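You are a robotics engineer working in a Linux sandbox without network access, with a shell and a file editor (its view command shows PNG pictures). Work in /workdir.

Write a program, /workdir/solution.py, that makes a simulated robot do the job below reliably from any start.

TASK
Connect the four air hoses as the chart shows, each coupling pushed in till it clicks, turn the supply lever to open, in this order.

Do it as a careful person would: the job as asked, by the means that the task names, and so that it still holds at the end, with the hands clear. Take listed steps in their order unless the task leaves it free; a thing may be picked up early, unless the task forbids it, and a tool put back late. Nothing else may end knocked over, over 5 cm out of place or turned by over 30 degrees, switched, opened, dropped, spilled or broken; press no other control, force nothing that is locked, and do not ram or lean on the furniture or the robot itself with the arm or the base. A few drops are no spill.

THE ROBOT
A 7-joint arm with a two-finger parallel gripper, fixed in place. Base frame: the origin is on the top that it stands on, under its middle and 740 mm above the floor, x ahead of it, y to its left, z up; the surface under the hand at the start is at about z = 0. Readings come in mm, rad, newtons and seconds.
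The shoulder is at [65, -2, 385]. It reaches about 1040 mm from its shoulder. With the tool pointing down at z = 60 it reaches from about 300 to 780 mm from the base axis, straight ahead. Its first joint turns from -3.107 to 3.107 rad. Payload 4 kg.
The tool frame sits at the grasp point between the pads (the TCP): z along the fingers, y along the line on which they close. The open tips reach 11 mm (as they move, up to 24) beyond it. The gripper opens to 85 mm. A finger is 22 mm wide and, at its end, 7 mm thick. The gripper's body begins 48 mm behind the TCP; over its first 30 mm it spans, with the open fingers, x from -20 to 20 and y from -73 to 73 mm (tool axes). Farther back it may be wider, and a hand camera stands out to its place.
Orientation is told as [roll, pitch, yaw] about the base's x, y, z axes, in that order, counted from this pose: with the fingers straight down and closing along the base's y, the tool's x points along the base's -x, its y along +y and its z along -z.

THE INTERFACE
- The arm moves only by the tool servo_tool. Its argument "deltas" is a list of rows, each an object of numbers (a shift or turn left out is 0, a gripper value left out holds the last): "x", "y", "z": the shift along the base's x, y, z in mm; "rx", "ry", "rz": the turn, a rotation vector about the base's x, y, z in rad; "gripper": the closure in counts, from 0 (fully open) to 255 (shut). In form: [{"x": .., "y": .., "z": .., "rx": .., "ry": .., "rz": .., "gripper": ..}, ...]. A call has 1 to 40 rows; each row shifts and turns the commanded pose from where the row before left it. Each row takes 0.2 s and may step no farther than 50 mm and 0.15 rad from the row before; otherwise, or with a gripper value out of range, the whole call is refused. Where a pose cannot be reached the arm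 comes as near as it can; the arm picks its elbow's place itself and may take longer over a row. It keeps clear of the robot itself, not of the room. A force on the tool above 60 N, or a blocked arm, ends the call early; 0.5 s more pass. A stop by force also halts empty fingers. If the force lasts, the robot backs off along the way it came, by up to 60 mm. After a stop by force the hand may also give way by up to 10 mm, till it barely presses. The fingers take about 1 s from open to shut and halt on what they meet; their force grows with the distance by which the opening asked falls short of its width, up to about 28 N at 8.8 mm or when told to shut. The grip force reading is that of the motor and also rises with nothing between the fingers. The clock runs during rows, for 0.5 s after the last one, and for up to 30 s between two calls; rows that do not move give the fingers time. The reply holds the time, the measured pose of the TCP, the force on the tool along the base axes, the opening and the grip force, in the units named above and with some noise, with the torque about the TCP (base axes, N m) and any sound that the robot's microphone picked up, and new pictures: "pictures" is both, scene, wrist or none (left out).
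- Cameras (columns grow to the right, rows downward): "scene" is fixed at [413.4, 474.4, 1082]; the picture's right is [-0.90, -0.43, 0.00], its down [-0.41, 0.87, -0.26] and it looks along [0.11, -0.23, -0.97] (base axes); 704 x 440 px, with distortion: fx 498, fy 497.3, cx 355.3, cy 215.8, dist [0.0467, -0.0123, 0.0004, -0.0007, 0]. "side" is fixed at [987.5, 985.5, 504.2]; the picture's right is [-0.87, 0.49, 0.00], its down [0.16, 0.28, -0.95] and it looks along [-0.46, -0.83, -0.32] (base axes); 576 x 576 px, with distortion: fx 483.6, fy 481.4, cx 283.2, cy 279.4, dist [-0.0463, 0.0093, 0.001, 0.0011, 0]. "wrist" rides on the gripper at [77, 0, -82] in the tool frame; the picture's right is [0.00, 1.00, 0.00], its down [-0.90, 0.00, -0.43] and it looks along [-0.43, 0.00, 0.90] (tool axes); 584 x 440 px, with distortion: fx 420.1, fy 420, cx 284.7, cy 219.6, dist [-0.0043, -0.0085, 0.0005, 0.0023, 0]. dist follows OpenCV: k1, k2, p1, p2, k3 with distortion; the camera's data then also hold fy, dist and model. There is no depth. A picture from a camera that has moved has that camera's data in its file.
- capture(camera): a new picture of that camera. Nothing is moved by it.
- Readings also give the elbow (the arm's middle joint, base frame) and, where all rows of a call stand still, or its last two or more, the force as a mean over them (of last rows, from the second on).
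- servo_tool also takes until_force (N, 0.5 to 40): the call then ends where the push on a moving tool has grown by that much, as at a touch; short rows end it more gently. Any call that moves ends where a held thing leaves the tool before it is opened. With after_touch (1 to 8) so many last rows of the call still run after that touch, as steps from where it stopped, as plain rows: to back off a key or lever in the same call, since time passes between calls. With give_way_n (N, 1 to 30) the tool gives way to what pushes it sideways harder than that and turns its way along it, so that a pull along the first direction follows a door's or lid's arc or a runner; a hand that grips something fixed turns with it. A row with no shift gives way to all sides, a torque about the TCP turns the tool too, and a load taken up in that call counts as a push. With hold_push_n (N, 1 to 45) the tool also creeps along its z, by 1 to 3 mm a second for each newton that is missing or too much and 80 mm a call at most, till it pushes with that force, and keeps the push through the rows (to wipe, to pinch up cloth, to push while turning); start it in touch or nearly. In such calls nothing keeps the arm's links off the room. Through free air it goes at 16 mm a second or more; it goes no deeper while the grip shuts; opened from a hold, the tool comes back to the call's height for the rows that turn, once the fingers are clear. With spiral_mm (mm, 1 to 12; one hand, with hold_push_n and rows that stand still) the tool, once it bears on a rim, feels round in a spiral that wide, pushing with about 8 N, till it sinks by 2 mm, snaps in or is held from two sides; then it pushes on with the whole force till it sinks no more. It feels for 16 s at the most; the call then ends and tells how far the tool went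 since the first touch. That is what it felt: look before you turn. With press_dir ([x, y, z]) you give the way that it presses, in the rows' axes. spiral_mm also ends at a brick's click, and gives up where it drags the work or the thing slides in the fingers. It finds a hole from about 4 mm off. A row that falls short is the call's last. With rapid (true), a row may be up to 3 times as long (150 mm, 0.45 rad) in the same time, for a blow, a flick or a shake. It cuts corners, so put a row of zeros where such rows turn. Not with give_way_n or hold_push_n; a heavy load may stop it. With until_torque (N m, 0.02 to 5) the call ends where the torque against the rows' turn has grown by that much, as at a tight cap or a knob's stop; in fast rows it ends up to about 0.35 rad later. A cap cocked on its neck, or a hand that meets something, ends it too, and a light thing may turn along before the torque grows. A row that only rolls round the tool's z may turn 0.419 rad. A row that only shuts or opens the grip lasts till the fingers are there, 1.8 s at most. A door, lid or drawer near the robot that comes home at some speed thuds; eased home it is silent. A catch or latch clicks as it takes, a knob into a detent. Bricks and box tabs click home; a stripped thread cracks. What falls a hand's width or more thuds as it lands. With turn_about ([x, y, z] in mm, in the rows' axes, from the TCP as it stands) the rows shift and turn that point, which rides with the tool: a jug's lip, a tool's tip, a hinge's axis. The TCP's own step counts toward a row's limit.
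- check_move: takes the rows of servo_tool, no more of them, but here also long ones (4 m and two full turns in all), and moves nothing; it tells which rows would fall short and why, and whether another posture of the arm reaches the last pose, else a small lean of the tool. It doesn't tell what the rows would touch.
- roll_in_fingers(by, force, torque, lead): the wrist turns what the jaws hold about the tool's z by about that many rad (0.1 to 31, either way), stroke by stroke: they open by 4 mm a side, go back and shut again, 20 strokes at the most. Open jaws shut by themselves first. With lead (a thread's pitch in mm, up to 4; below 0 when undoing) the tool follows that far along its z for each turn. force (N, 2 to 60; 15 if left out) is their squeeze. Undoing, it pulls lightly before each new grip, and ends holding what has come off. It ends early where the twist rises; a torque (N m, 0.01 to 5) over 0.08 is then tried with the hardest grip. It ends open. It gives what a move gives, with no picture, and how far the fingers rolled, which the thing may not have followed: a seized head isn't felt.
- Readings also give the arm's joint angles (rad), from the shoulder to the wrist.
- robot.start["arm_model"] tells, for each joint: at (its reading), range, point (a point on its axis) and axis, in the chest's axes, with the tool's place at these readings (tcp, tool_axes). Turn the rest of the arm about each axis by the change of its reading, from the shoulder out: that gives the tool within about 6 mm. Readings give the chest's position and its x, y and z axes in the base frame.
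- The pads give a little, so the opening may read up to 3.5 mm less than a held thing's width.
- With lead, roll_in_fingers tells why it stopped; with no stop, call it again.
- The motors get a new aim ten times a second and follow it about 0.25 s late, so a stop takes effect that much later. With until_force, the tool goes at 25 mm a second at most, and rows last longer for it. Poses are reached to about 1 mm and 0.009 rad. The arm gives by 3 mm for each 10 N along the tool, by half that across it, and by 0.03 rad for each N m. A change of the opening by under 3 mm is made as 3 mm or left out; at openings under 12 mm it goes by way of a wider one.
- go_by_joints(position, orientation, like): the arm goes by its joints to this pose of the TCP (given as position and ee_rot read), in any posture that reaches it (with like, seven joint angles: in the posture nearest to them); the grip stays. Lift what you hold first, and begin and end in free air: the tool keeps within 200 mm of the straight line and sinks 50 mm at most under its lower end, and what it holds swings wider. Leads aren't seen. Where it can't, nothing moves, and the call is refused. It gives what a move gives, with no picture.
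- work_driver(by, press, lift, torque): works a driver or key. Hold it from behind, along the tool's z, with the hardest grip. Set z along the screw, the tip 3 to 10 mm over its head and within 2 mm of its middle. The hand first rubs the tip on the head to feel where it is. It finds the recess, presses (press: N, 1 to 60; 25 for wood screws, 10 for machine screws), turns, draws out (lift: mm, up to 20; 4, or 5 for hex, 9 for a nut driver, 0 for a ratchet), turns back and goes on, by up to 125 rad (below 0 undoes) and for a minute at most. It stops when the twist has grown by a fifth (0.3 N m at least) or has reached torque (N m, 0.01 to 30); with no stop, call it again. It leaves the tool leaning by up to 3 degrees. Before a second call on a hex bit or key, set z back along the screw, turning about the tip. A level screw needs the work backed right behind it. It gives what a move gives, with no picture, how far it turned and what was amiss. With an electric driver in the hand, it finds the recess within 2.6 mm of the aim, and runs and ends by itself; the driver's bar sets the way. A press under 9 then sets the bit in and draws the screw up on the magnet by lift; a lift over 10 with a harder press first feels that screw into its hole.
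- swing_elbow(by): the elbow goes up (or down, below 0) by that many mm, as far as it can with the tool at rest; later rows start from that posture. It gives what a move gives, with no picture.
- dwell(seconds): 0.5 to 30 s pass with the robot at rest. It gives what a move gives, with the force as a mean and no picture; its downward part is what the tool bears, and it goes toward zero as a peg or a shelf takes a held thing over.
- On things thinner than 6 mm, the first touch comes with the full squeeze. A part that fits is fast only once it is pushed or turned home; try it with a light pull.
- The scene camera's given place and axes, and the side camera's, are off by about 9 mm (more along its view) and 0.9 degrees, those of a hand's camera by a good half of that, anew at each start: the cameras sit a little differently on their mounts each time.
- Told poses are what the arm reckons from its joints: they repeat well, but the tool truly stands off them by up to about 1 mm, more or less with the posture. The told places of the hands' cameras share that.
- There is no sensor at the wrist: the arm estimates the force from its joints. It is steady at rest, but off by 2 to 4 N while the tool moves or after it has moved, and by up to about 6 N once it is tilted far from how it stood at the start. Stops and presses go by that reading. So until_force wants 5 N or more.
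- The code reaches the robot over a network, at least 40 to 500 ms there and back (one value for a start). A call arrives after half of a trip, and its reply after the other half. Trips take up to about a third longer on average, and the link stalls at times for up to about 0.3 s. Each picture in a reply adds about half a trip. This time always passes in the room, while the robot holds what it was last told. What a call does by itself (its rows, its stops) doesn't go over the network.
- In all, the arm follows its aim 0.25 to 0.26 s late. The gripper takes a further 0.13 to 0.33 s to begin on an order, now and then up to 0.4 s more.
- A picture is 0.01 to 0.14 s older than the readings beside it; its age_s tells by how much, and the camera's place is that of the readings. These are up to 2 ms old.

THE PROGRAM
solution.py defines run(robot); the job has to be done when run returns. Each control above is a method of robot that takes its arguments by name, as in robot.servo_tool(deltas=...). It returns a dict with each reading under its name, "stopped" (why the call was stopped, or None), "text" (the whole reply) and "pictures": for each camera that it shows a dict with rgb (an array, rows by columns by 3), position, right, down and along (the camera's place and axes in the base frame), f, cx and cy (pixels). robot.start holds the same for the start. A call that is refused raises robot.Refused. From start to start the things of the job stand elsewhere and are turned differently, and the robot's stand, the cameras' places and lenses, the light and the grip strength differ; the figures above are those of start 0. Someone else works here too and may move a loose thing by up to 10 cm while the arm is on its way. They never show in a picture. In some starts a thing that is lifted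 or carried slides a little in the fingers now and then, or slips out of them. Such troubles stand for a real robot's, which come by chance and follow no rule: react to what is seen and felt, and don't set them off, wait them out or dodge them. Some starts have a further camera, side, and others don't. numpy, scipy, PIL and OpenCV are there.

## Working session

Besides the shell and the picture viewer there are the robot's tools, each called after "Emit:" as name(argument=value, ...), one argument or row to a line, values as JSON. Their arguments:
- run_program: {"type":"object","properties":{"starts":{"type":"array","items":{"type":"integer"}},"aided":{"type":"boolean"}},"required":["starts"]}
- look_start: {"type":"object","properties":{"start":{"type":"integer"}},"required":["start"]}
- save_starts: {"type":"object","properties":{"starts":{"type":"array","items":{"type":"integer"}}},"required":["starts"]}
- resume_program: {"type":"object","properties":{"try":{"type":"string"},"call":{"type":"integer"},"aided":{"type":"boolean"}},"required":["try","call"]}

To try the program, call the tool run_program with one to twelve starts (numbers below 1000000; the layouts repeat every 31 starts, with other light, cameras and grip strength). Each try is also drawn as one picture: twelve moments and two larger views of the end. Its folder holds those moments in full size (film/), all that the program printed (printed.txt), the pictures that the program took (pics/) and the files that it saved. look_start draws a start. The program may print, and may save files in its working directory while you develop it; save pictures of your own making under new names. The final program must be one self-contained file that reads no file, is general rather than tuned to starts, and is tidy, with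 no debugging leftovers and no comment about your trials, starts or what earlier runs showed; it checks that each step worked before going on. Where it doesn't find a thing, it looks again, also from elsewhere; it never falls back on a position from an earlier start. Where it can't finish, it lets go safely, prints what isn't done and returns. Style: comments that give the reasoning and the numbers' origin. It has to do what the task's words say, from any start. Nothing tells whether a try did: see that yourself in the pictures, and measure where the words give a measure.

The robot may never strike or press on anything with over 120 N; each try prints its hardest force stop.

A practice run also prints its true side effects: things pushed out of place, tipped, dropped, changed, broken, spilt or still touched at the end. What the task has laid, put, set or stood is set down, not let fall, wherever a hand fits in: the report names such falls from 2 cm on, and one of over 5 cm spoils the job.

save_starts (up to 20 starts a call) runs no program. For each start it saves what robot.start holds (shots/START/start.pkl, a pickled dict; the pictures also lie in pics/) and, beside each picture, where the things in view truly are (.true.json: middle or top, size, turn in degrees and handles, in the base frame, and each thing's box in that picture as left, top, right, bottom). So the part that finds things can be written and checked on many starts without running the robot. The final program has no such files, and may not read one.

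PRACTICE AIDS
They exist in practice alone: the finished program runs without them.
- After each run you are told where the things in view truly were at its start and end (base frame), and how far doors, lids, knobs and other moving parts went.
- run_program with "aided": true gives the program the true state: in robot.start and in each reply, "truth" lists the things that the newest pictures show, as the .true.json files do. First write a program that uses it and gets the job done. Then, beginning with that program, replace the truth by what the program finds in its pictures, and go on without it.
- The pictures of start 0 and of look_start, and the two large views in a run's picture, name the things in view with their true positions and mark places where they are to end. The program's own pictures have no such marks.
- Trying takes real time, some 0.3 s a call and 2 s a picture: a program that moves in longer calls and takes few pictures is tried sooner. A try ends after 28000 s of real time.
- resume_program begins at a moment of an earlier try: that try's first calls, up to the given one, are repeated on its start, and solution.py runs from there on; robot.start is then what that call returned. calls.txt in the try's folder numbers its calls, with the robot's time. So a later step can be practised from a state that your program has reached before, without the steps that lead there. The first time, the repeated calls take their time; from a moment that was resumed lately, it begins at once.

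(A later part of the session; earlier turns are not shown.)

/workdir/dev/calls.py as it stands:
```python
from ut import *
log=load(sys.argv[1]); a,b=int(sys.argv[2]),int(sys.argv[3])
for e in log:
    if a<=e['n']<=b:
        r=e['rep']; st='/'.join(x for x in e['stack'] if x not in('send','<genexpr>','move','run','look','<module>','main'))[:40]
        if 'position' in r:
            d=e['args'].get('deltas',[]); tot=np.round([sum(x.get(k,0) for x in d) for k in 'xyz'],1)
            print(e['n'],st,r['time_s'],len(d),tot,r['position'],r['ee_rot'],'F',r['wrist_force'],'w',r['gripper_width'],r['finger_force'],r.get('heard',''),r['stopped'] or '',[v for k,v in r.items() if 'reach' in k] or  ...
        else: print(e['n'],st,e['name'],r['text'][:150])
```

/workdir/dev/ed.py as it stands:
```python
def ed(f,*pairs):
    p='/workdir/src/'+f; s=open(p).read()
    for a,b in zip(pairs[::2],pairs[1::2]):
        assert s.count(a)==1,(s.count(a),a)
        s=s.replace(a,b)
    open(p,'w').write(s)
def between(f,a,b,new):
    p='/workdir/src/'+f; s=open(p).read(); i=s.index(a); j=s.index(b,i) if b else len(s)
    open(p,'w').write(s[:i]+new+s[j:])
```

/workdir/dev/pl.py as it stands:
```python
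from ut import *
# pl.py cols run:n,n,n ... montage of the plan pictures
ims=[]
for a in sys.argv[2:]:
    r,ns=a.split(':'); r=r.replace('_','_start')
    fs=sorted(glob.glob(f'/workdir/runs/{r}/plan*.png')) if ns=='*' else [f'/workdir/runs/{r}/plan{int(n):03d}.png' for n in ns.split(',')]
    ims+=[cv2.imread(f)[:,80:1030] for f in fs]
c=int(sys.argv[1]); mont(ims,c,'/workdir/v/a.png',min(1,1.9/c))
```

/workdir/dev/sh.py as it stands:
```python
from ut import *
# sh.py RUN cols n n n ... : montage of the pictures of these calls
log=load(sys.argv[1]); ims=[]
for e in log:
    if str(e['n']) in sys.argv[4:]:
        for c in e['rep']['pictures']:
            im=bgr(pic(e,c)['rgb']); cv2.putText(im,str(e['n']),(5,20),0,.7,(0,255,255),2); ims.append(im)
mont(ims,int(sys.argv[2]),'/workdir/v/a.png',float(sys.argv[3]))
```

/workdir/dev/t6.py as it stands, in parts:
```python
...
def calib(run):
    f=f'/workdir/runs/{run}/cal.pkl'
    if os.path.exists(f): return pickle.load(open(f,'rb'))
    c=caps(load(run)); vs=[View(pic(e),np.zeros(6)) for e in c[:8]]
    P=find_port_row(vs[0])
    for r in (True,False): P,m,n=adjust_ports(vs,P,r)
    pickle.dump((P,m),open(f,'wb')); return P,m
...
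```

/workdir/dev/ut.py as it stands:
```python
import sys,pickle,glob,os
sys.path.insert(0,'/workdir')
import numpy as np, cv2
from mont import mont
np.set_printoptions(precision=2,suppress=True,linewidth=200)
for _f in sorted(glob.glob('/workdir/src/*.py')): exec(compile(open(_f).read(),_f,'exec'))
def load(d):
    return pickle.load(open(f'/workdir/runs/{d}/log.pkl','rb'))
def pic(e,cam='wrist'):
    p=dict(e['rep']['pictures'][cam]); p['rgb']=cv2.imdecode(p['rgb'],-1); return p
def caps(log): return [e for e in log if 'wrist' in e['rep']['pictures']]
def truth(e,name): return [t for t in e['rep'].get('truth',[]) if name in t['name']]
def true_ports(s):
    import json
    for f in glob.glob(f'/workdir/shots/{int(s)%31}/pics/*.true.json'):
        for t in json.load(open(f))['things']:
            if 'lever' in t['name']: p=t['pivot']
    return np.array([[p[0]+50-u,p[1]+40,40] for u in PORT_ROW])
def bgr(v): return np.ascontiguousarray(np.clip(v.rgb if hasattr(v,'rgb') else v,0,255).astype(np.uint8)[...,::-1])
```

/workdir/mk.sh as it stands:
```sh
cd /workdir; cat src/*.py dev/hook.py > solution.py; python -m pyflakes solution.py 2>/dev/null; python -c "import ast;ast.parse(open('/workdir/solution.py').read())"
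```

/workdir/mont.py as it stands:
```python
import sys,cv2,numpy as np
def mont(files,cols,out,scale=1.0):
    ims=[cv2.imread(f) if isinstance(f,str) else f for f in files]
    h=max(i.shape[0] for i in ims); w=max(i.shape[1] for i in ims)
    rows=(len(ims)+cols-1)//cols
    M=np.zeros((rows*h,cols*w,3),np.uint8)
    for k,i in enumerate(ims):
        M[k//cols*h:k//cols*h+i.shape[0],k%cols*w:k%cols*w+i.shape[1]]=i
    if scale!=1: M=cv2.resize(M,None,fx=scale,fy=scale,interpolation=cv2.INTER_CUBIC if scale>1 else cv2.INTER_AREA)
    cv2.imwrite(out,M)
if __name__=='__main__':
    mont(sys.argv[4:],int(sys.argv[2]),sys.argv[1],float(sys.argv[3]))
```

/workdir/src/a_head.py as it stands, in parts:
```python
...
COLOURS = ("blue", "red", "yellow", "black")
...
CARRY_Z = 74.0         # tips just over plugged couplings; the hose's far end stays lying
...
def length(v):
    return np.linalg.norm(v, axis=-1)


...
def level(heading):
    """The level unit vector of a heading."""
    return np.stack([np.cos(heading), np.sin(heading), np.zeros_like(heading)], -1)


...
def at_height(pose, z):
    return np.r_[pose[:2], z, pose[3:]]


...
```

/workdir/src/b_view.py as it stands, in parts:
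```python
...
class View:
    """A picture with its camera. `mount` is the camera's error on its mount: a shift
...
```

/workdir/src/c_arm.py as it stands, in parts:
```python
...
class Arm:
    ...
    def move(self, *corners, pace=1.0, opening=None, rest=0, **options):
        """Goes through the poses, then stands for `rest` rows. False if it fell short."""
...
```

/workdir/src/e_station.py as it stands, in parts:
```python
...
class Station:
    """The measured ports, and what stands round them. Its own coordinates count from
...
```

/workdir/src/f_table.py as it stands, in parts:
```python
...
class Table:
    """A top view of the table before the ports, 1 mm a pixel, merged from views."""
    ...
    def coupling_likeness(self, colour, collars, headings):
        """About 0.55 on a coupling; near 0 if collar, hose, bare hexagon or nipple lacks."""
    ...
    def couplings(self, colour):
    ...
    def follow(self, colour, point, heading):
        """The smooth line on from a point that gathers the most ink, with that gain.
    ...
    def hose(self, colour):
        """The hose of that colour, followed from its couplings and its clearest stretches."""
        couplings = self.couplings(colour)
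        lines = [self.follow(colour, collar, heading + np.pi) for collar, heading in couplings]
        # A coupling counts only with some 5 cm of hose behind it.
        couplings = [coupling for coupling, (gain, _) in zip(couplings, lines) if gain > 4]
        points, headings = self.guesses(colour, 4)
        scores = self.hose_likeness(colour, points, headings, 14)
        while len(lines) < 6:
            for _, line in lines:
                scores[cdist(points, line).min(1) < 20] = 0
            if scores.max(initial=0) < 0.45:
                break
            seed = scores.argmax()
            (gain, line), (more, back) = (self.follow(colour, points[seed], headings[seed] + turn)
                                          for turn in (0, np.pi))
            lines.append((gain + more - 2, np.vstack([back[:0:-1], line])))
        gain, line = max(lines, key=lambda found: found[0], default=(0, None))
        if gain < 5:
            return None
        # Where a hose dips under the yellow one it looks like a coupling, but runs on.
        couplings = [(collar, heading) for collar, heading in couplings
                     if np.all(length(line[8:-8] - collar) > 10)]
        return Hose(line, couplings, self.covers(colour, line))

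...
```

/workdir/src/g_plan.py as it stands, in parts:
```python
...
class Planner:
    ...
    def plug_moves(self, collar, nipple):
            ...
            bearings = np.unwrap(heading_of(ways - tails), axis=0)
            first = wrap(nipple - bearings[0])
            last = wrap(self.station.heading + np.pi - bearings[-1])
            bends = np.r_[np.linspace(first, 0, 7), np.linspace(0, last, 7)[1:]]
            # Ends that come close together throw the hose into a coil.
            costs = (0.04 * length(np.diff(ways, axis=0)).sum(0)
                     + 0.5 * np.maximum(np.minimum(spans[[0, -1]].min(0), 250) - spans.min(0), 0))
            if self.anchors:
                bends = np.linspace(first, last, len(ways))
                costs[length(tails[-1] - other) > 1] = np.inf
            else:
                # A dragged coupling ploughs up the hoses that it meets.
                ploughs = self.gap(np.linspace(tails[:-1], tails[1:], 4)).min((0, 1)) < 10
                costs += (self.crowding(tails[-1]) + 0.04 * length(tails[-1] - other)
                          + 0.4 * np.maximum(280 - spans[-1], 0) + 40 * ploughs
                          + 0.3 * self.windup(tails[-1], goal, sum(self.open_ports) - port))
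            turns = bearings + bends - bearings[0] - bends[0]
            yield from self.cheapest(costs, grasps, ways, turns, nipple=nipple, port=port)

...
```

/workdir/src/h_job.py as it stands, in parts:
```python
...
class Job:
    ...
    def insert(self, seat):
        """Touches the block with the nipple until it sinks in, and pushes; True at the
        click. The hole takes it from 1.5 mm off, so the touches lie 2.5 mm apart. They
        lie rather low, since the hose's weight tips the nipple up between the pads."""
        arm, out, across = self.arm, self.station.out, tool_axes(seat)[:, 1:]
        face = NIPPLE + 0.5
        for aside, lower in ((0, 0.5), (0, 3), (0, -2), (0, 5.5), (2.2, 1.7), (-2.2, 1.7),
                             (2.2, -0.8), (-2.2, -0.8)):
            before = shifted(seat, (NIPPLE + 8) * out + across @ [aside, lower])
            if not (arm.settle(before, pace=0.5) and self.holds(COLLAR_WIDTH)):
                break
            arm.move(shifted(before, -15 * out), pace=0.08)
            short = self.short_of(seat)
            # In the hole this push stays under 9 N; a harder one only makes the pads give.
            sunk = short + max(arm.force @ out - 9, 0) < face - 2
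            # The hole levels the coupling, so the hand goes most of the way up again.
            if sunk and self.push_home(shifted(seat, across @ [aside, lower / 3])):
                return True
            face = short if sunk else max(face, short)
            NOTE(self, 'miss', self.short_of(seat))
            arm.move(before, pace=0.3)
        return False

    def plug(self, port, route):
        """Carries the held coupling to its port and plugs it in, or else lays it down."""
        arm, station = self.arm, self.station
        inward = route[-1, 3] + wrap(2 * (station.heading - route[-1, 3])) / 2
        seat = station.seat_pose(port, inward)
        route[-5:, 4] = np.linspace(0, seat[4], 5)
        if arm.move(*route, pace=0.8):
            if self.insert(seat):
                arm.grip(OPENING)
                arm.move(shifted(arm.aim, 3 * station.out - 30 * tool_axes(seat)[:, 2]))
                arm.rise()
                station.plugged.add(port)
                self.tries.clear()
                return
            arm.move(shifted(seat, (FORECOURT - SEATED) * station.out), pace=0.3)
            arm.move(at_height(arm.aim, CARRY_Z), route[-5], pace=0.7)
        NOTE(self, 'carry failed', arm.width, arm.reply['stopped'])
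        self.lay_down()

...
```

View /workdir/v/a.png

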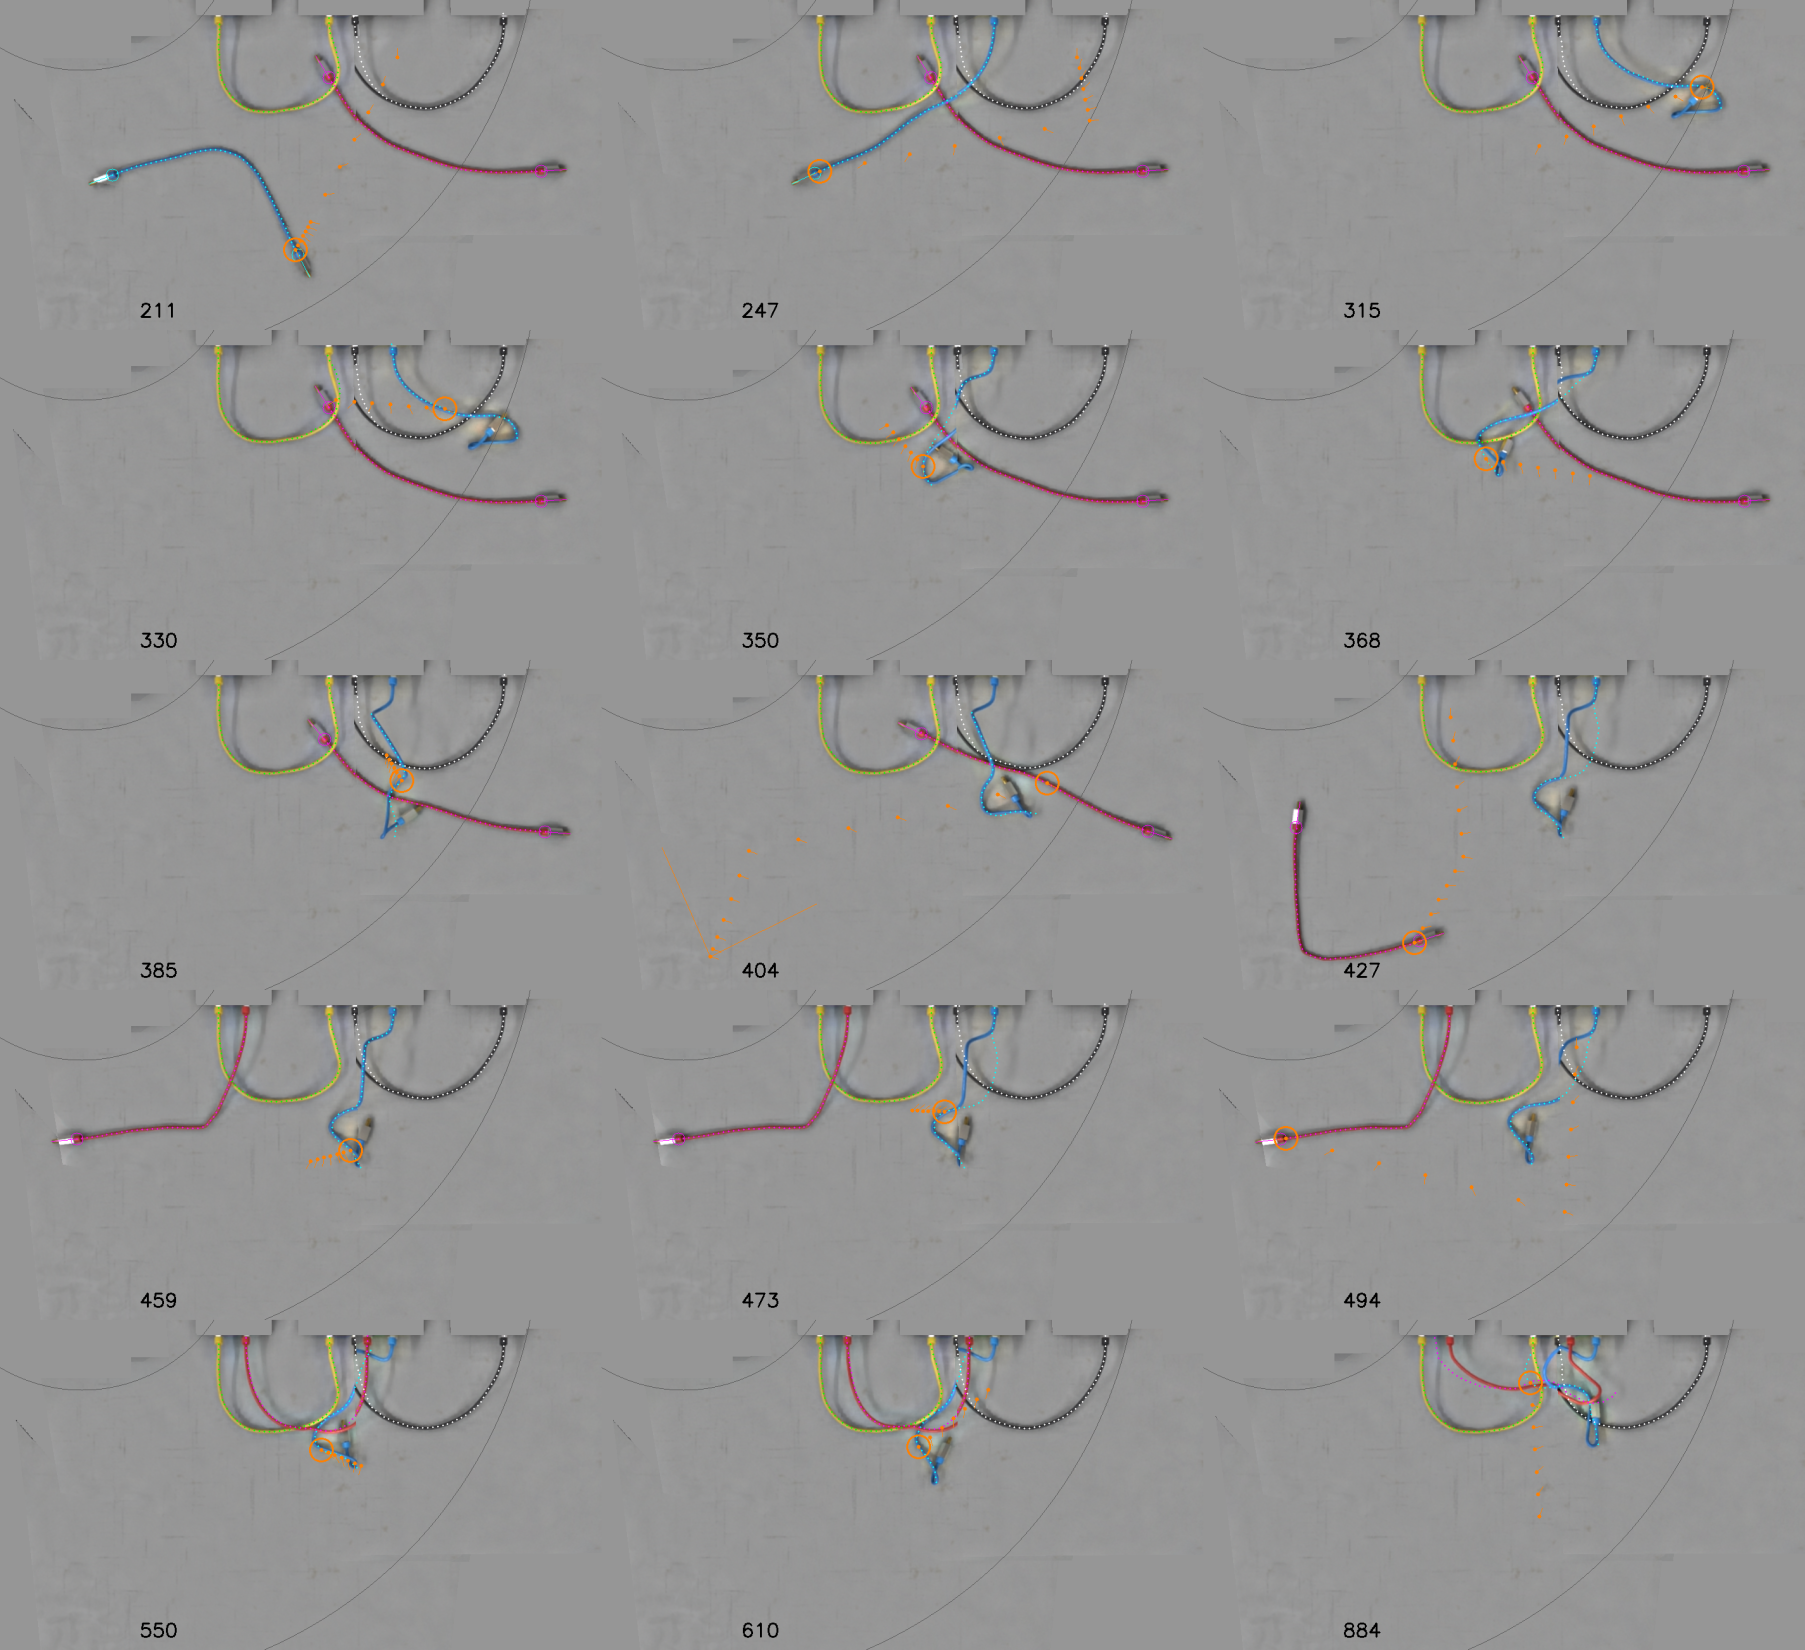

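```bash
cd /workdir/dev && python sh.py 027_start256 3 1 251 266 301 318 370 461 && python calls.py 027_start256 252 268 | cut -c1-170; python calls.py 027_start256 300 310 | cut -c1-170
```

```text
252 take/carry_out/connect_hoses 416.6 2 [-46.7  20.   -5. ] [275.2, 409.5, 154.9] [0.004, 0.002, -0.432] F [1.9, -0.7, 0.4] w 20.8 0.0    
253 settle/take/carry_out/connect_hoses 418.1 4 [   0.    0. -114.] [275.0, 409.1, 40.7] [0.003, 0.003, -0.431] F [1.1, 0.3, 0.6] w 20.8 0.1    
254 settle/take/carry_out/connect_hoses 419.0 1 [0.5 0.9 0.3] [275.1, 410.2, 41.2] [0.003, 0.002, -0.431] F [1.1, -1.1, 0.7] w 20.8 0.1    
255 take/carry_out/connect_hoses 420.6 2 [  0.    0.  -16.5] [275.4, 410.7, 24.5] [0.003, 0.002, -0.431] F [1.0, -1.5, 0.4] w 20.8 0.0    
256 grip/take/carry_out/connect_hoses 422.1 1 [0 0 0] [275.4, 410.7, 24.7] [0.003, 0.003, -0.431] F [1.3, -1.4, 0.4] w 11.6 29.6    
257 plug/carry_out/connect_hoses 424.9 10 [159.4 -29.2  49.5] [435.1, 381.4, 74.1] [-0.002, 0.002, -1.073] F [1.7, -0.7, 2.5] w 11.6 29.9    
258 plug/carry_out/connect_hoses 427.6 10 [134.4 -25.2   0. ] [568.6, 356.9, 73.3] [-0.002, 0.0, -2.101] F [2.0, -0.4, 1.9] w 11.6 29.5    
259 plug/carry_out/connect_hoses 430.4 10 [117.6 -22.1   0. ] [686.3, 334.1, 73.9] [0.0, -0.005, -3.133] F [0.9, -1.4, 0.5] w 11.6 30.1    
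260 plug/carry_out/connect_hoses 433.1 10 [  3.2 -58.2   0. ] [689.4, 276.4, 73.8] [0.0, 0.0, 2.274] F [2.0, -1.2, 2.9] w 11.6 29.4    
261 tuck_elbow/plug/carry_out/connect_hoses 434.9 0 [0 0 0] [689.9, 276.3, 74.2] [-0.002, 0.0, 2.276] F [2.1, -1.1, 0.6] w 11.6 29.7   ['row 1'] 
262 plug/carry_out/connect_hoses 437.2 8 [ -8.8 -44.4   0. ] [681.7, 230.9, 74.2] [-0.002, -0.002, 1.565] F [2.3, -1.8, 2.9] w 11.2 29.6    
263 settle/insert/plug/carry_out 438.3 2 [ -0.  -13.5 -15.8] [681.1, 217.9, 58.6] [-0.002, 0.002, 1.566] F [2.3, -1.3, 0.3] w 11.2 29.7    
264 settle/insert/plug/carry_out 439.4 1 [ 0.2 -0.4 -0.4] [681.4, 217.8, 58.1] [-0.002, -0.007, 1.574] F [1.6, -1.7, 0.9] w 11.2 30.0    
265 insert/plug/carry_out/connect_hoses 440.9 4 [ -0. -15.   0.] [680.7, 209.1, 58.6] [-0.004, -0.016, 1.581] F [2.1, 5.7, 0.2] w 11.2 29.5    
266 NOTE/insert/plug/carry_out/connect_hoses capture taken
267 insert/plug/carry_out/connect_hoses 442.4 2 [ 0. 15.  0.] [681.3, 216.8, 58.4] [-0.002, -0.005, 1.574] F [0.9, -1.3, -0.7] w 11.2 29.1    
268 settle/insert/plug/carry_out 443.5 2 [ 0.   0.  -2.5] [681.0, 216.9, 55.4] [-0.002, -0.007, 1.574] F [2.0, -1.1, 0.0] w 11.2 29.4    
300 insert/plug/carry_out/connect_hoses 476.4 4 [ -0. -15.   0.] [683.2, 209.1, 59.5] [-0.003, -0.007, 1.576] F [3.3, 5.2, -0.7] w 11.2 29.4    
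301 NOTE/insert/plug/carry_out/connect_hoses capture taken
302 insert/plug/carry_out/connect_hoses 477.9 2 [ 0. 15.  0.] [683.5, 217.5, 59.0] [-0.001, 0.004, 1.571] F [2.1, -2.0, 0.2] w 11.2 30.2    
303 plug/carry_out/connect_hoses 479.1 2 [-2.2 22.  -0.8] [681.2, 240.1, 58.6] [-0.001, 0.004, 1.571] F [1.6, -3.0, 1.0] w 11.2 29.7    
304 plug/carry_out/connect_hoses 482.0 11 [12.  52.9 15.3] [693.5, 292.8, 73.6] [0.002, 0.003, 2.504] F [2.6, -1.1, 0.1] w 11.2 29.5    
305 plug/carry_out/connect_hoses 482.9 1 [1.2 5.3 0. ] [694.4, 297.7, 73.4] [0.004, 0.003, 2.597] F [1.7, -1.7, 0.2] w 11.2 29.8    
306 lay_down/plug/carry_out/connect_hoses 485.6 2 [  0.   0. -48.] [694.9, 298.4, 29.7] [-0.002, 0.002, 2.595] F [1.2, -1.0, 6.8] w 11.2 29.6    
307 grip/let_go/lay_down/plug/carry_out 487.8 1 [0 0 0] [694.6, 298.6, 30.4] [-0.002, 0.002, 2.595] F [2.2, -1.2, -0.1] w 20.8 0.1    
308 rise/let_go/lay_down/plug 489.1 3 [  0.   0. 129.] [693.8, 297.5, 154.7] [0.003, 0.004, 2.593] F [0.9, -1.4, 1.7] w 21.2 0.1    
309 look_at/survey/next_move/connect_hoses 491.5 8 [-16.7  23.9 128.9] [677.9, 321.6, 282.8] [0.002, 0.103, -2.63] F [1.1, -2.6, -0.3] w 84.8 0.1    
310 look_at/survey/next_move/connect_hoses 494.0 9 [-38.8  13.4 128.9] [638.8, 334.7, 412.9] [0.002, 0.195, -1.569] F [2.8, -0.6, 0.5] w 84.8 0.0    
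```

View /workdir/v/a.png

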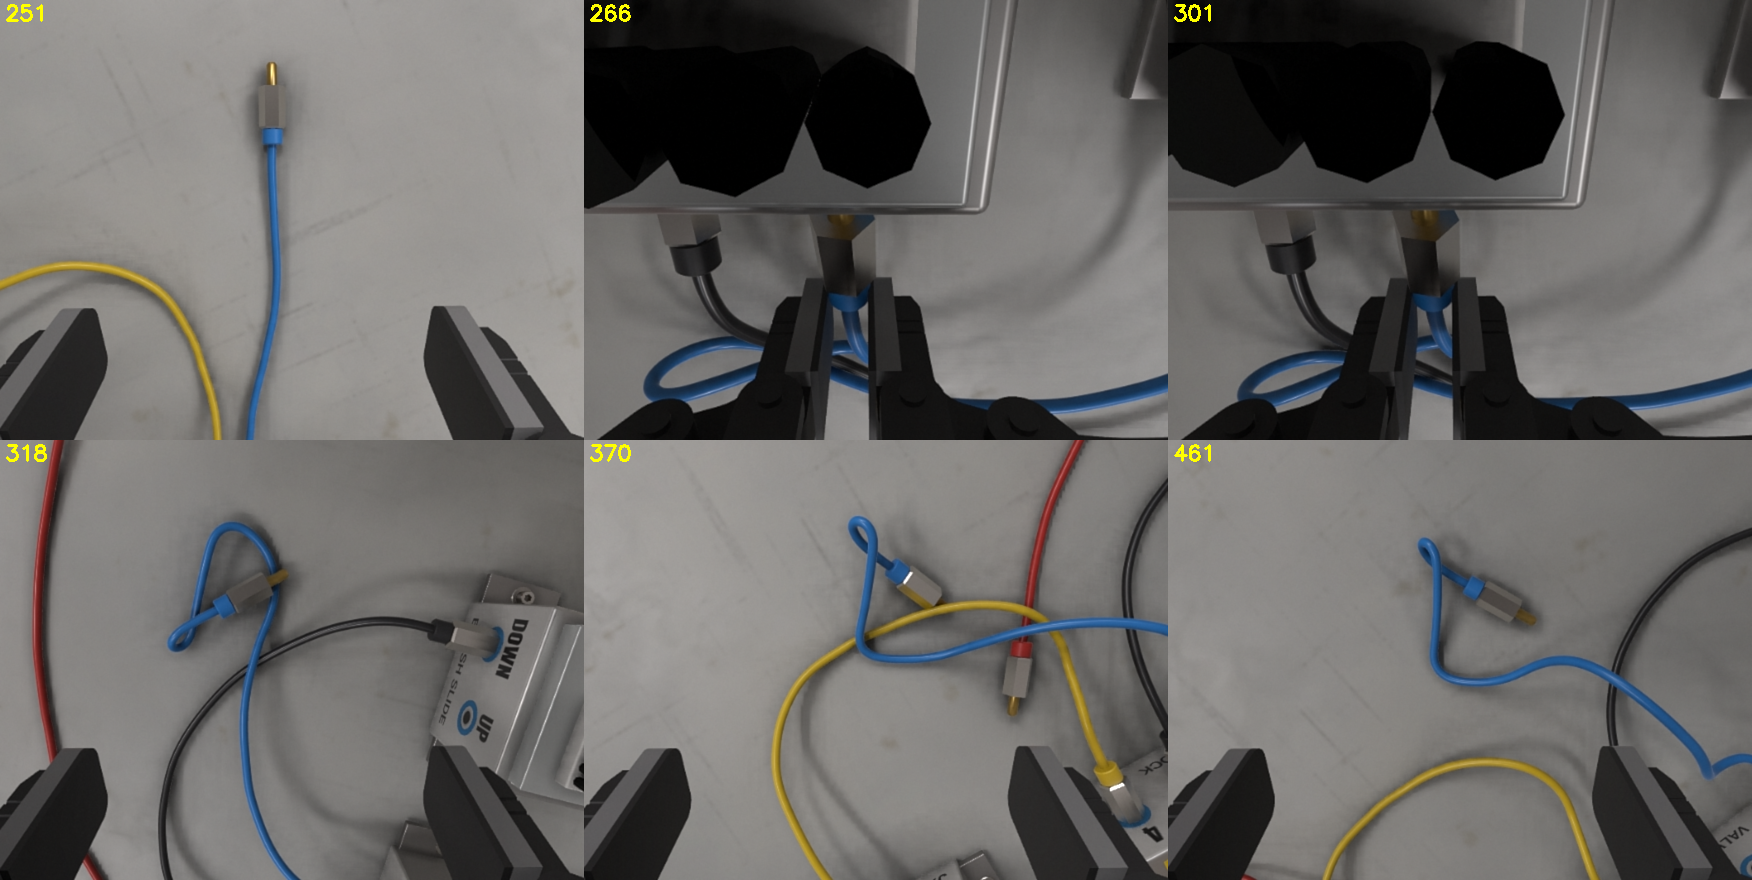

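```bash
cd /workdir/dev && cat t6.py | head -40; nproc; cat > t17.py <<'EOF'
from t6 import *
from multiprocessing import Pool
def surveys(r):
    log=load(r)
    for f in sorted(glob.glob(f'/workdir/runs/{r}/plan*.png')):
        n=int(f[-7:-4]); es=[]
        for e in log[:n][::-1]:
            if 'next_move' not in e['stack'] and 'survey' not in e['stack']: break
            if e['name']=='capture' and 'check_plugs' not in e['stack']: es.append(e)
        if es: yield n,es[::-1]
def work(r):
    cv2.setNumThreads(1)
    P,m=calib(r); S=Station(P); out=[]
    for n,es in surveys(r):
        if '256' in r and n>640: break
        T=Table(S,[View(pic(e),m) for e in es]); tr=[t for e in es for t in truth(e,'coupling')]
        for k in range(4):
            h=T.hose(k)
            for c,q in T.couplings(k):
                d=min([length((np.array(t['centre'])-c-18*level(q))[:2]) for t in tr if COLOURS[k] in t['name']],default=-1)
                kept=bool(h) and any(length(c-c2)<1 for c2,_ in h.couplings)
                out.append((r,n,k,c[:2].round(),float(T.coupling_likeness(k,c,q)),float(T.follow(k,c,q+np.pi)[0]),d,kept))
    return out
if __name__=='__main__':
    rs=['027_start256']+[os.path.basename(d) for b in sys.argv[1:] for d in glob.glob(f'/workdir/runs/{b}_start*')]
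    res=sum(Pool(4).map(work,rs,1),[]); pickle.dump(res,open('/tmp/t17.pkl','wb'))
    print(len(res),'true kept',np.percentile([x[4] for x in res if x[7] and 0<=x[6]<8],[0,5,25,50]))
    for x in res:
        if not x[7] or x[6]>8: print(*[round(v,2) if isinstance(v,float) else v for v in x])
EOF
OMP_NUM_THREADS=1 timeout 560 python t17.py 023
```

```text
from ut import *
import time
def calib(run):
    f=f'/workdir/runs/{run}/cal.pkl'
    if os.path.exists(f): return pickle.load(open(f,'rb'))
    c=caps(load(run)); vs=[View(pic(e),np.zeros(6)) for e in c[:8]]
    P=find_port_row(vs[0])
    for r in (True,False): P,m,n=adjust_ports(vs,P,r)
    pickle.dump((P,m),open(f,'wb')); return P,m
BGR=[(255,255,0),(255,0,255),(0,255,0),(255,255,255)]
def draw(T,hs):
    im=bgr(T.rgb*150)
    px=lambda p:tuple(np.round((p-T.corner)[:2]).astype(int).tolist())
    for k,h in enumerate(hs):
        if h is None: continue
        for p in h.line: cv2.circle(im,px(p),1,BGR[k],-1)
        for c,a in h.couplings: cv2.line(im,px(c),px(c+40*level(a)),BGR[k],1); cv2.circle(im,px(c),10,BGR[k],1)
    return im
def errs(es,hs):
    out=[]
    for k,h in enumerate(hs):
        tr={tuple(t['centre']) for e in es for t in truth(e,COLOURS[k]+' hose coupling')}
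        for c,a in (h.couplings if h else []):
            d=min((c+18*level(a)-np.array(t)*[1,1,0] for t in tr),key=length,default=np.full(3,99.))
            out.append((k,round(float(d@level(a)),1),round(float(d@level(a+np.pi/2)),1)))
    return out
if __name__=='__main__':
  ims=[]
  for s in (10,12,13,6):
    run=f'009_start{s}'; P,m=calib(run); c=caps(load(run)); t=time.time(); S=Station(P)
    print(read_chart(View(pic(c[8]),m)),[find_lever(View(pic(e),m),S) for e in c[3:6]],true_ports(s)[2:6].mean(0)-[50,40,0])
    T=Table(S,[View(pic(e),m) for e in c[9:11]]); t1=time.time()
    hs=[T.hose(k) for k in range(4)]; print(t1-t,time.time()-t1,[h and len(h.line) for h in hs])
    print(errs(c[9:11],hs),[round(float(T.coupling_likeness(k,*q)),2) for k,h in enumerate(hs) for q in h.couplings])
    ims.append(draw(T,hs)[:380,200:1100])
  mont(ims,2,'/workdir/v/a.png')
2
812 true kept [0.38 0.44 0.48 0.5 ]
027_start256 315 0 [704. 301.] 0.54 3.32 -1 False
027_start256 330 0 [704. 302.] 0.54 3.44 -1 False
027_start256 385 0 [564. 395.] 0.52 2.63 -1 False
027_start256 404 0 [583. 360.] 0.53 2.64 -1 False
027_start256 404 0 [550. 301.] 0.4 5.96 -1 False
027_start256 427 0 [499. 382.] 0.56 2.71 -1 False
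027_start256 459 0 [499. 382.] 0.56 2.63 -1 False
027_start256 473 0 [498. 381.] 0.54 2.66 -1 False
027_start256 494 0 [446. 376.] 0.53 2.98 -1 False
027_start256 550 0 [477. 337.] 0.55 2.55 -1 False
027_start256 567 0 [539. 369.] 0.46 2.19 -1 False
027_start256 586 0 [404. 342.] 0.53 3.17 -1 False
027_start256 610 0 [464. 362.] 0.56 3.22 -1 False
027_start256 627 0 [545. 281.] 0.57 3.15 -1 False
027_start256 636 0 [545. 281.] 0.57 3.02 -1 False
023_start20 58 2 [398. 279.] 0.37 13.73 35.59 True
023_start20 119 2 [401. 278.] 0.38 12.48 35.74 True
023_start20 180 2 [401. 278.] 0.39 13.56 35.81 True
```

```bash
cd /workdir/dev && cat > pl2.py <<'EOF'
from ut import *
# pl2.py run:n ... the plan picture n and the next
ims=[]
for a in sys.argv[1:]:
    r,n=a.split(':'); r=r.replace('_','_start')
    fs=[f for f in sorted(glob.glob(f'/workdir/runs/{r}/plan*.png')) if int(f[-7:-4])>=int(n)][:2]
    ims+=[cv2.imread(f)[:480,250:950] for f in fs]
    if len(fs)==1: ims.append(cv2.resize(cv2.imread(f'/workdir/runs/{r}/film.png')[420:580,1040:1280],(700,480)))
mont(ims,4,'/workdir/v/a.png',.65)
EOF
python pl2.py 024_24:345 024_25:343 027_53:278 024_46:281 024_28:243 027_132:186 027_1:527 027_13:250 024_53:214 027_10:275
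```

```text
(no output)
```

View /workdir/v/a.png

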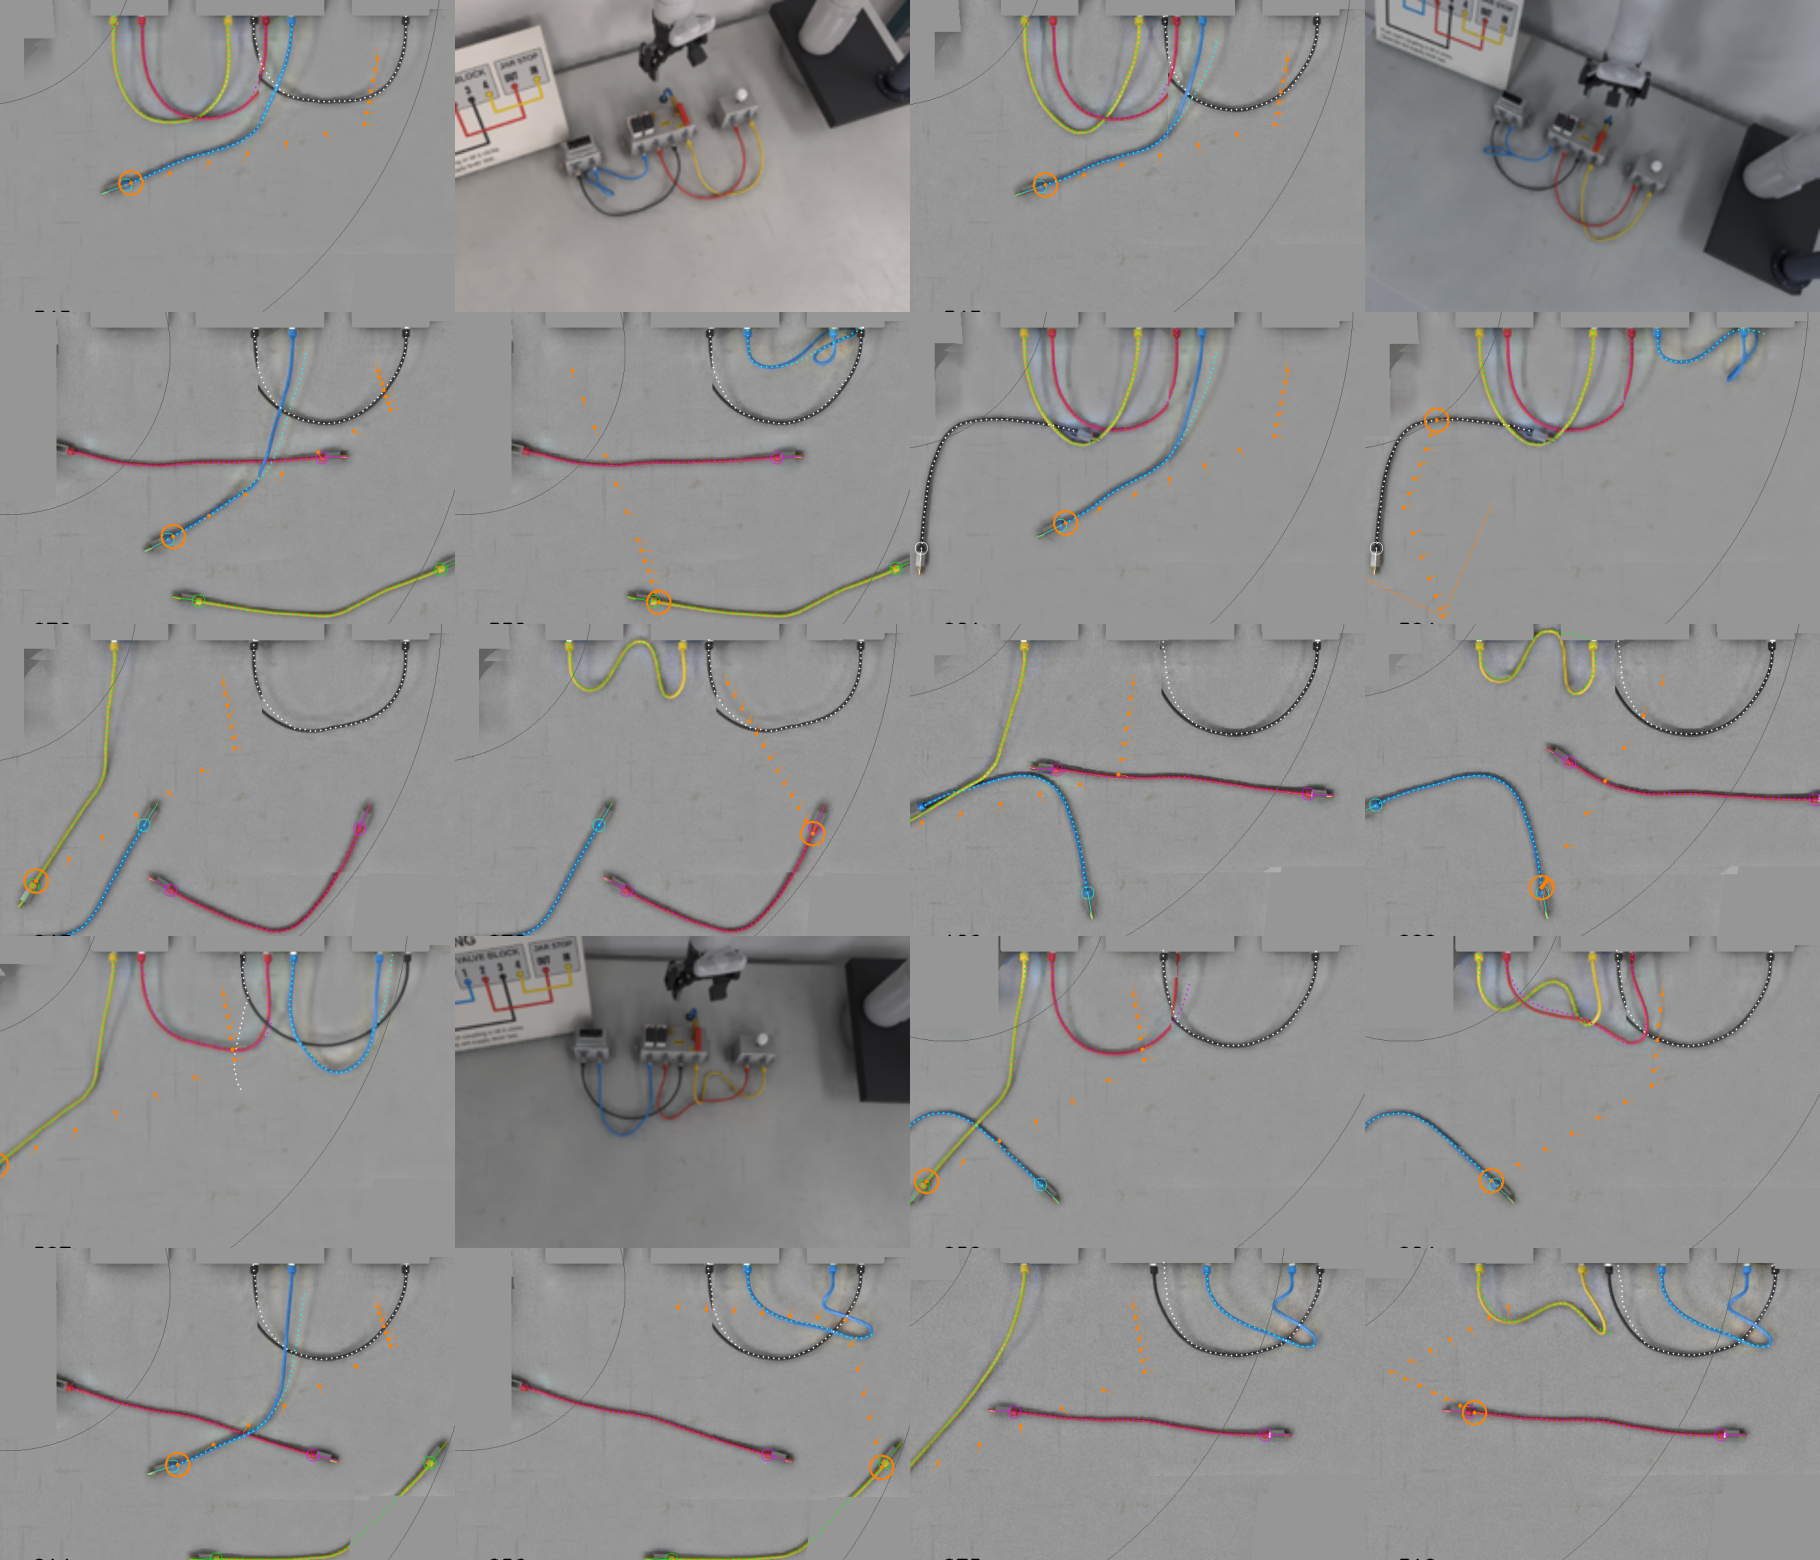

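```bash
cd /workdir/dev && cat > /tmp/e4.py <<'EOF'
import sys; sys.path.insert(0,'/workdir/dev')
from ed import *
ed('g_plan.py','''                bends = np.linspace(first, last, len(ways))
                costs[length(tails[-1] - other) > 1] = np.inf
''','''                # Slack bulges the way that the hose is bowed already. So an end on the wrong
                # side swings over nearly taut, and the hand bends it the right way as soon as
                # slack comes: fully at the 125 mm that a half circle takes up.
                wrong_side = (ways - other) @ (goal - other) < 0
                costs += 0.5 * np.max(wrong_side * (min(spans[0, 0], 310) - spans), axis=0)
                costs[length(stops - other) > slack - 15] = np.inf
                share = np.maximum.accumulate(np.clip((spans[0] - spans) / 125, 0, 1)) ** 0.5
                share = np.maximum(share, np.linspace([0], [1], len(ways)))
                bends = first + (last - first) * share
''')
ed('f_table.py','''        # A coupling counts only with some 5 cm of hose behind it.
        couplings = [coupling for coupling, (gain, _) in zip(couplings, lines) if gain > 4]
''','''        # A coupling counts only with some 5 cm of smooth hose behind it; a clear one with half.
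        couplings = [coupling for coupling, (gain, _) in zip(couplings, lines)
                     if gain > (2 if self.coupling_likeness(colour, *coupling) > 0.45 else 4)]
''')
ed('h_job.py','''            arm.move(at_height(arm.aim, CARRY_Z), route[-5], pace=0.7)
''','''            # A second end goes all the way back, which draws its loop out again.
            second = any(self.wanted[port] == self.wanted[other] for other in station.plugged)
            arm.move(*route[:0 if second else -6:-1], pace=0.7)
''','''                             (2.2, -0.8), (-2.2, -0.8)):''','''                             (2.2, -0.8), (-2.2, -0.8), (0, 8)):''')
EOF
python /tmp/e4.py; sh ../mk.sh; python pl.py 3 027_1:41,64,73,81,91,114,123,203,227 027_29:97,110,263; grep -E "confirm" ../runs/027_start1/notes.txt | head -16;  grep -E "confirm" ../runs/027_start29/notes.txt | head -6; python calls.py 027_start30 9 22 j | awk '{print}' | cut -c1-200
```

```text
44 61.8 confirm [-0.1 -1.5  0. ] 0.0 0.0 108.01
67 102.2 unconfirmed
75 115.3 unconfirmed
85 130.0 unconfirmed
95 144.7 confirm [ 0.1 -1.5  0. ] -3.0 0.0 264.37
116 180.9 unconfirmed
126 195.8 confirm [-0.1  0.5  0. ] 0.0 0.0 173.03
152 240.5 confirm [-0.7 -1.3  0. ] 0.0 0.0 52.33
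180 289.5 confirm [ 0.3 -1.5  0. ] 0.0 0.0 6.51
206 337.0 confirm [-0.1 -2.5  0. ] 0.0 0.0 7.22
232 380.9 confirm [-0.  -0.8  0. ] 0.13 0.0 219.03
274 444.2 confirm [ 0.7 -1.   0. ] -0.0 0.0 203.5
303 487.2 confirm [0.4 0.3 0. ] -0.48 0.0 48.57
321 515.3 confirm [1.1 0.2 0. ] -0.78 0.0 46.71
353 561.8 confirm [-0.3 -1.6  0. ] -1.27 0.0 130.0
384 605.2 confirm [0.5 0.4 0. ] -0.23 0.0 164.21
50 74.7 confirm [ 0.  -0.5  0. ] -3.0 0.0 159.4
78 124.7 confirm [-0.1 -0.5  0. ] 0.0 0.0 141.19
101 167.9 confirm [ 0.8 -8.5  0. ] 3.0 0.0 1.2
101 167.9 unconfirmed
114 191.0 confirm [ 0.7 -9.   0. ] 0.0 0.0 4.71
143 246.0 confirm [-0.  -0.5  0. ] 0.0 0.0 5.02
9 tuck_elbow/straighten/unfold/find_statio 17.5 0 [0 0 0] [228.4, 396.0, 429.8] [0.0, 0.002, -1.85] F [0.4, 1.2, -2.2] w 85.1 0.1   ['row 1'] [-1.203, -0.707, -1.545, 1.414, -0.716, 1.705, 0.841]
10 straighten/unfold/find_station 19.0 4 [0. 0. 0.] [228.3, 396.1, 429.9] [0.0, 0.002, -1.576] F [0.6, 2.0, -1.0] w 85.1 0.1    [-1.204, -0.703, -1.55, 1.414, -0.712, 1.703, 1.112]
11 tuck_elbow/straighten/find_station 20.2 0 [0 0 0] [228.3, 396.1, 429.8] [0.0, 0.002, -1.576] F [0.6, 1.9, -1.1] w 85.1 0.1   ['row 1'] [-1.204, -0.703, -1.55, 1.414, -0.712, 1.703, 1.112]
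12 straighten/find_station 22.6 9 [ 271.7 -159.6  -48.6] [499.8, 236.1, 380.9] [0.002, -0.33, -1.574] F [-0.8, 2.6, -2.7] w 85.1 0.0    [-2.0, -0.911, -1.78, 1.101, -0.56, 1.716, 1.548]
13 find_station/_run_code capture taken
14 tuck_elbow/look_at/find_station 25.8 0 [0 0 0] [500.0, 235.9, 381.3] [0.0, -0.332, -1.574] F [-0.4, 1.8, -1.4] w 85.1 0.1   ['row 1'] [-2.363, -0.635, -2.805, 1.115, 0.093, 1.578, 1.073]
15 look_at/find_station 27.9 7 [   6.9  -86.5 -214.7] [506.4, 150.4, 166.7] [0.002, -0.506, -0.801] F [0.1, 3.7, 0.7] w 85.1 0.1    [-2.192, -0.752, -2.609, 1.906, 0.316, 0.466, 1.501]
16 look_at/find_station capture taken
17 tuck_elbow/look_at/find_station 30.1 0 [0 0 0] [506.6, 150.0, 166.8] [0.003, -0.506, -0.803] F [-1.1, 2.7, -0.5] w 85.1 0.0   ['row 1'] [-2.423, -0.698, -2.95, 1.915, 0.75, 0.564, 1.114]
18 look_at/find_station 32.1 7 [ 39.5  29.2 -17.3] [546.4, 179.7, 148.6] [0.004, -0.681, -1.581] F [-0.5, 3.7, -2.0] w 85.1 0.1    [-2.292, -1.121, -2.627, 1.166, 0.122, 1.286, 0.984]
19 look_at/find_station capture taken
20 tuck_elbow/look_at/find_station 33.8 0 [0 0 0] [546.4, 179.4, 149.0] [0.004, -0.681, -1.581] F [-0.2, 3.7, -1.6] w 85.1 0.0   ['row 1'] [-2.393, -1.084, -2.855, 1.171, 0.319, 1.307, 0.853]
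21 look_at/find_station 35.9 7 [ 30.9 -37.8  21.7] [578.2, 141.5, 170.7] [-0.002, -0.421, -2.37] F [0.8, 2.8, -1.7] w 85.1 0.1    [-2.588, -1.122, -2.522, 0.944, -0.312, 1.545, 0.688]
22 look_at/find_station capture taken
```

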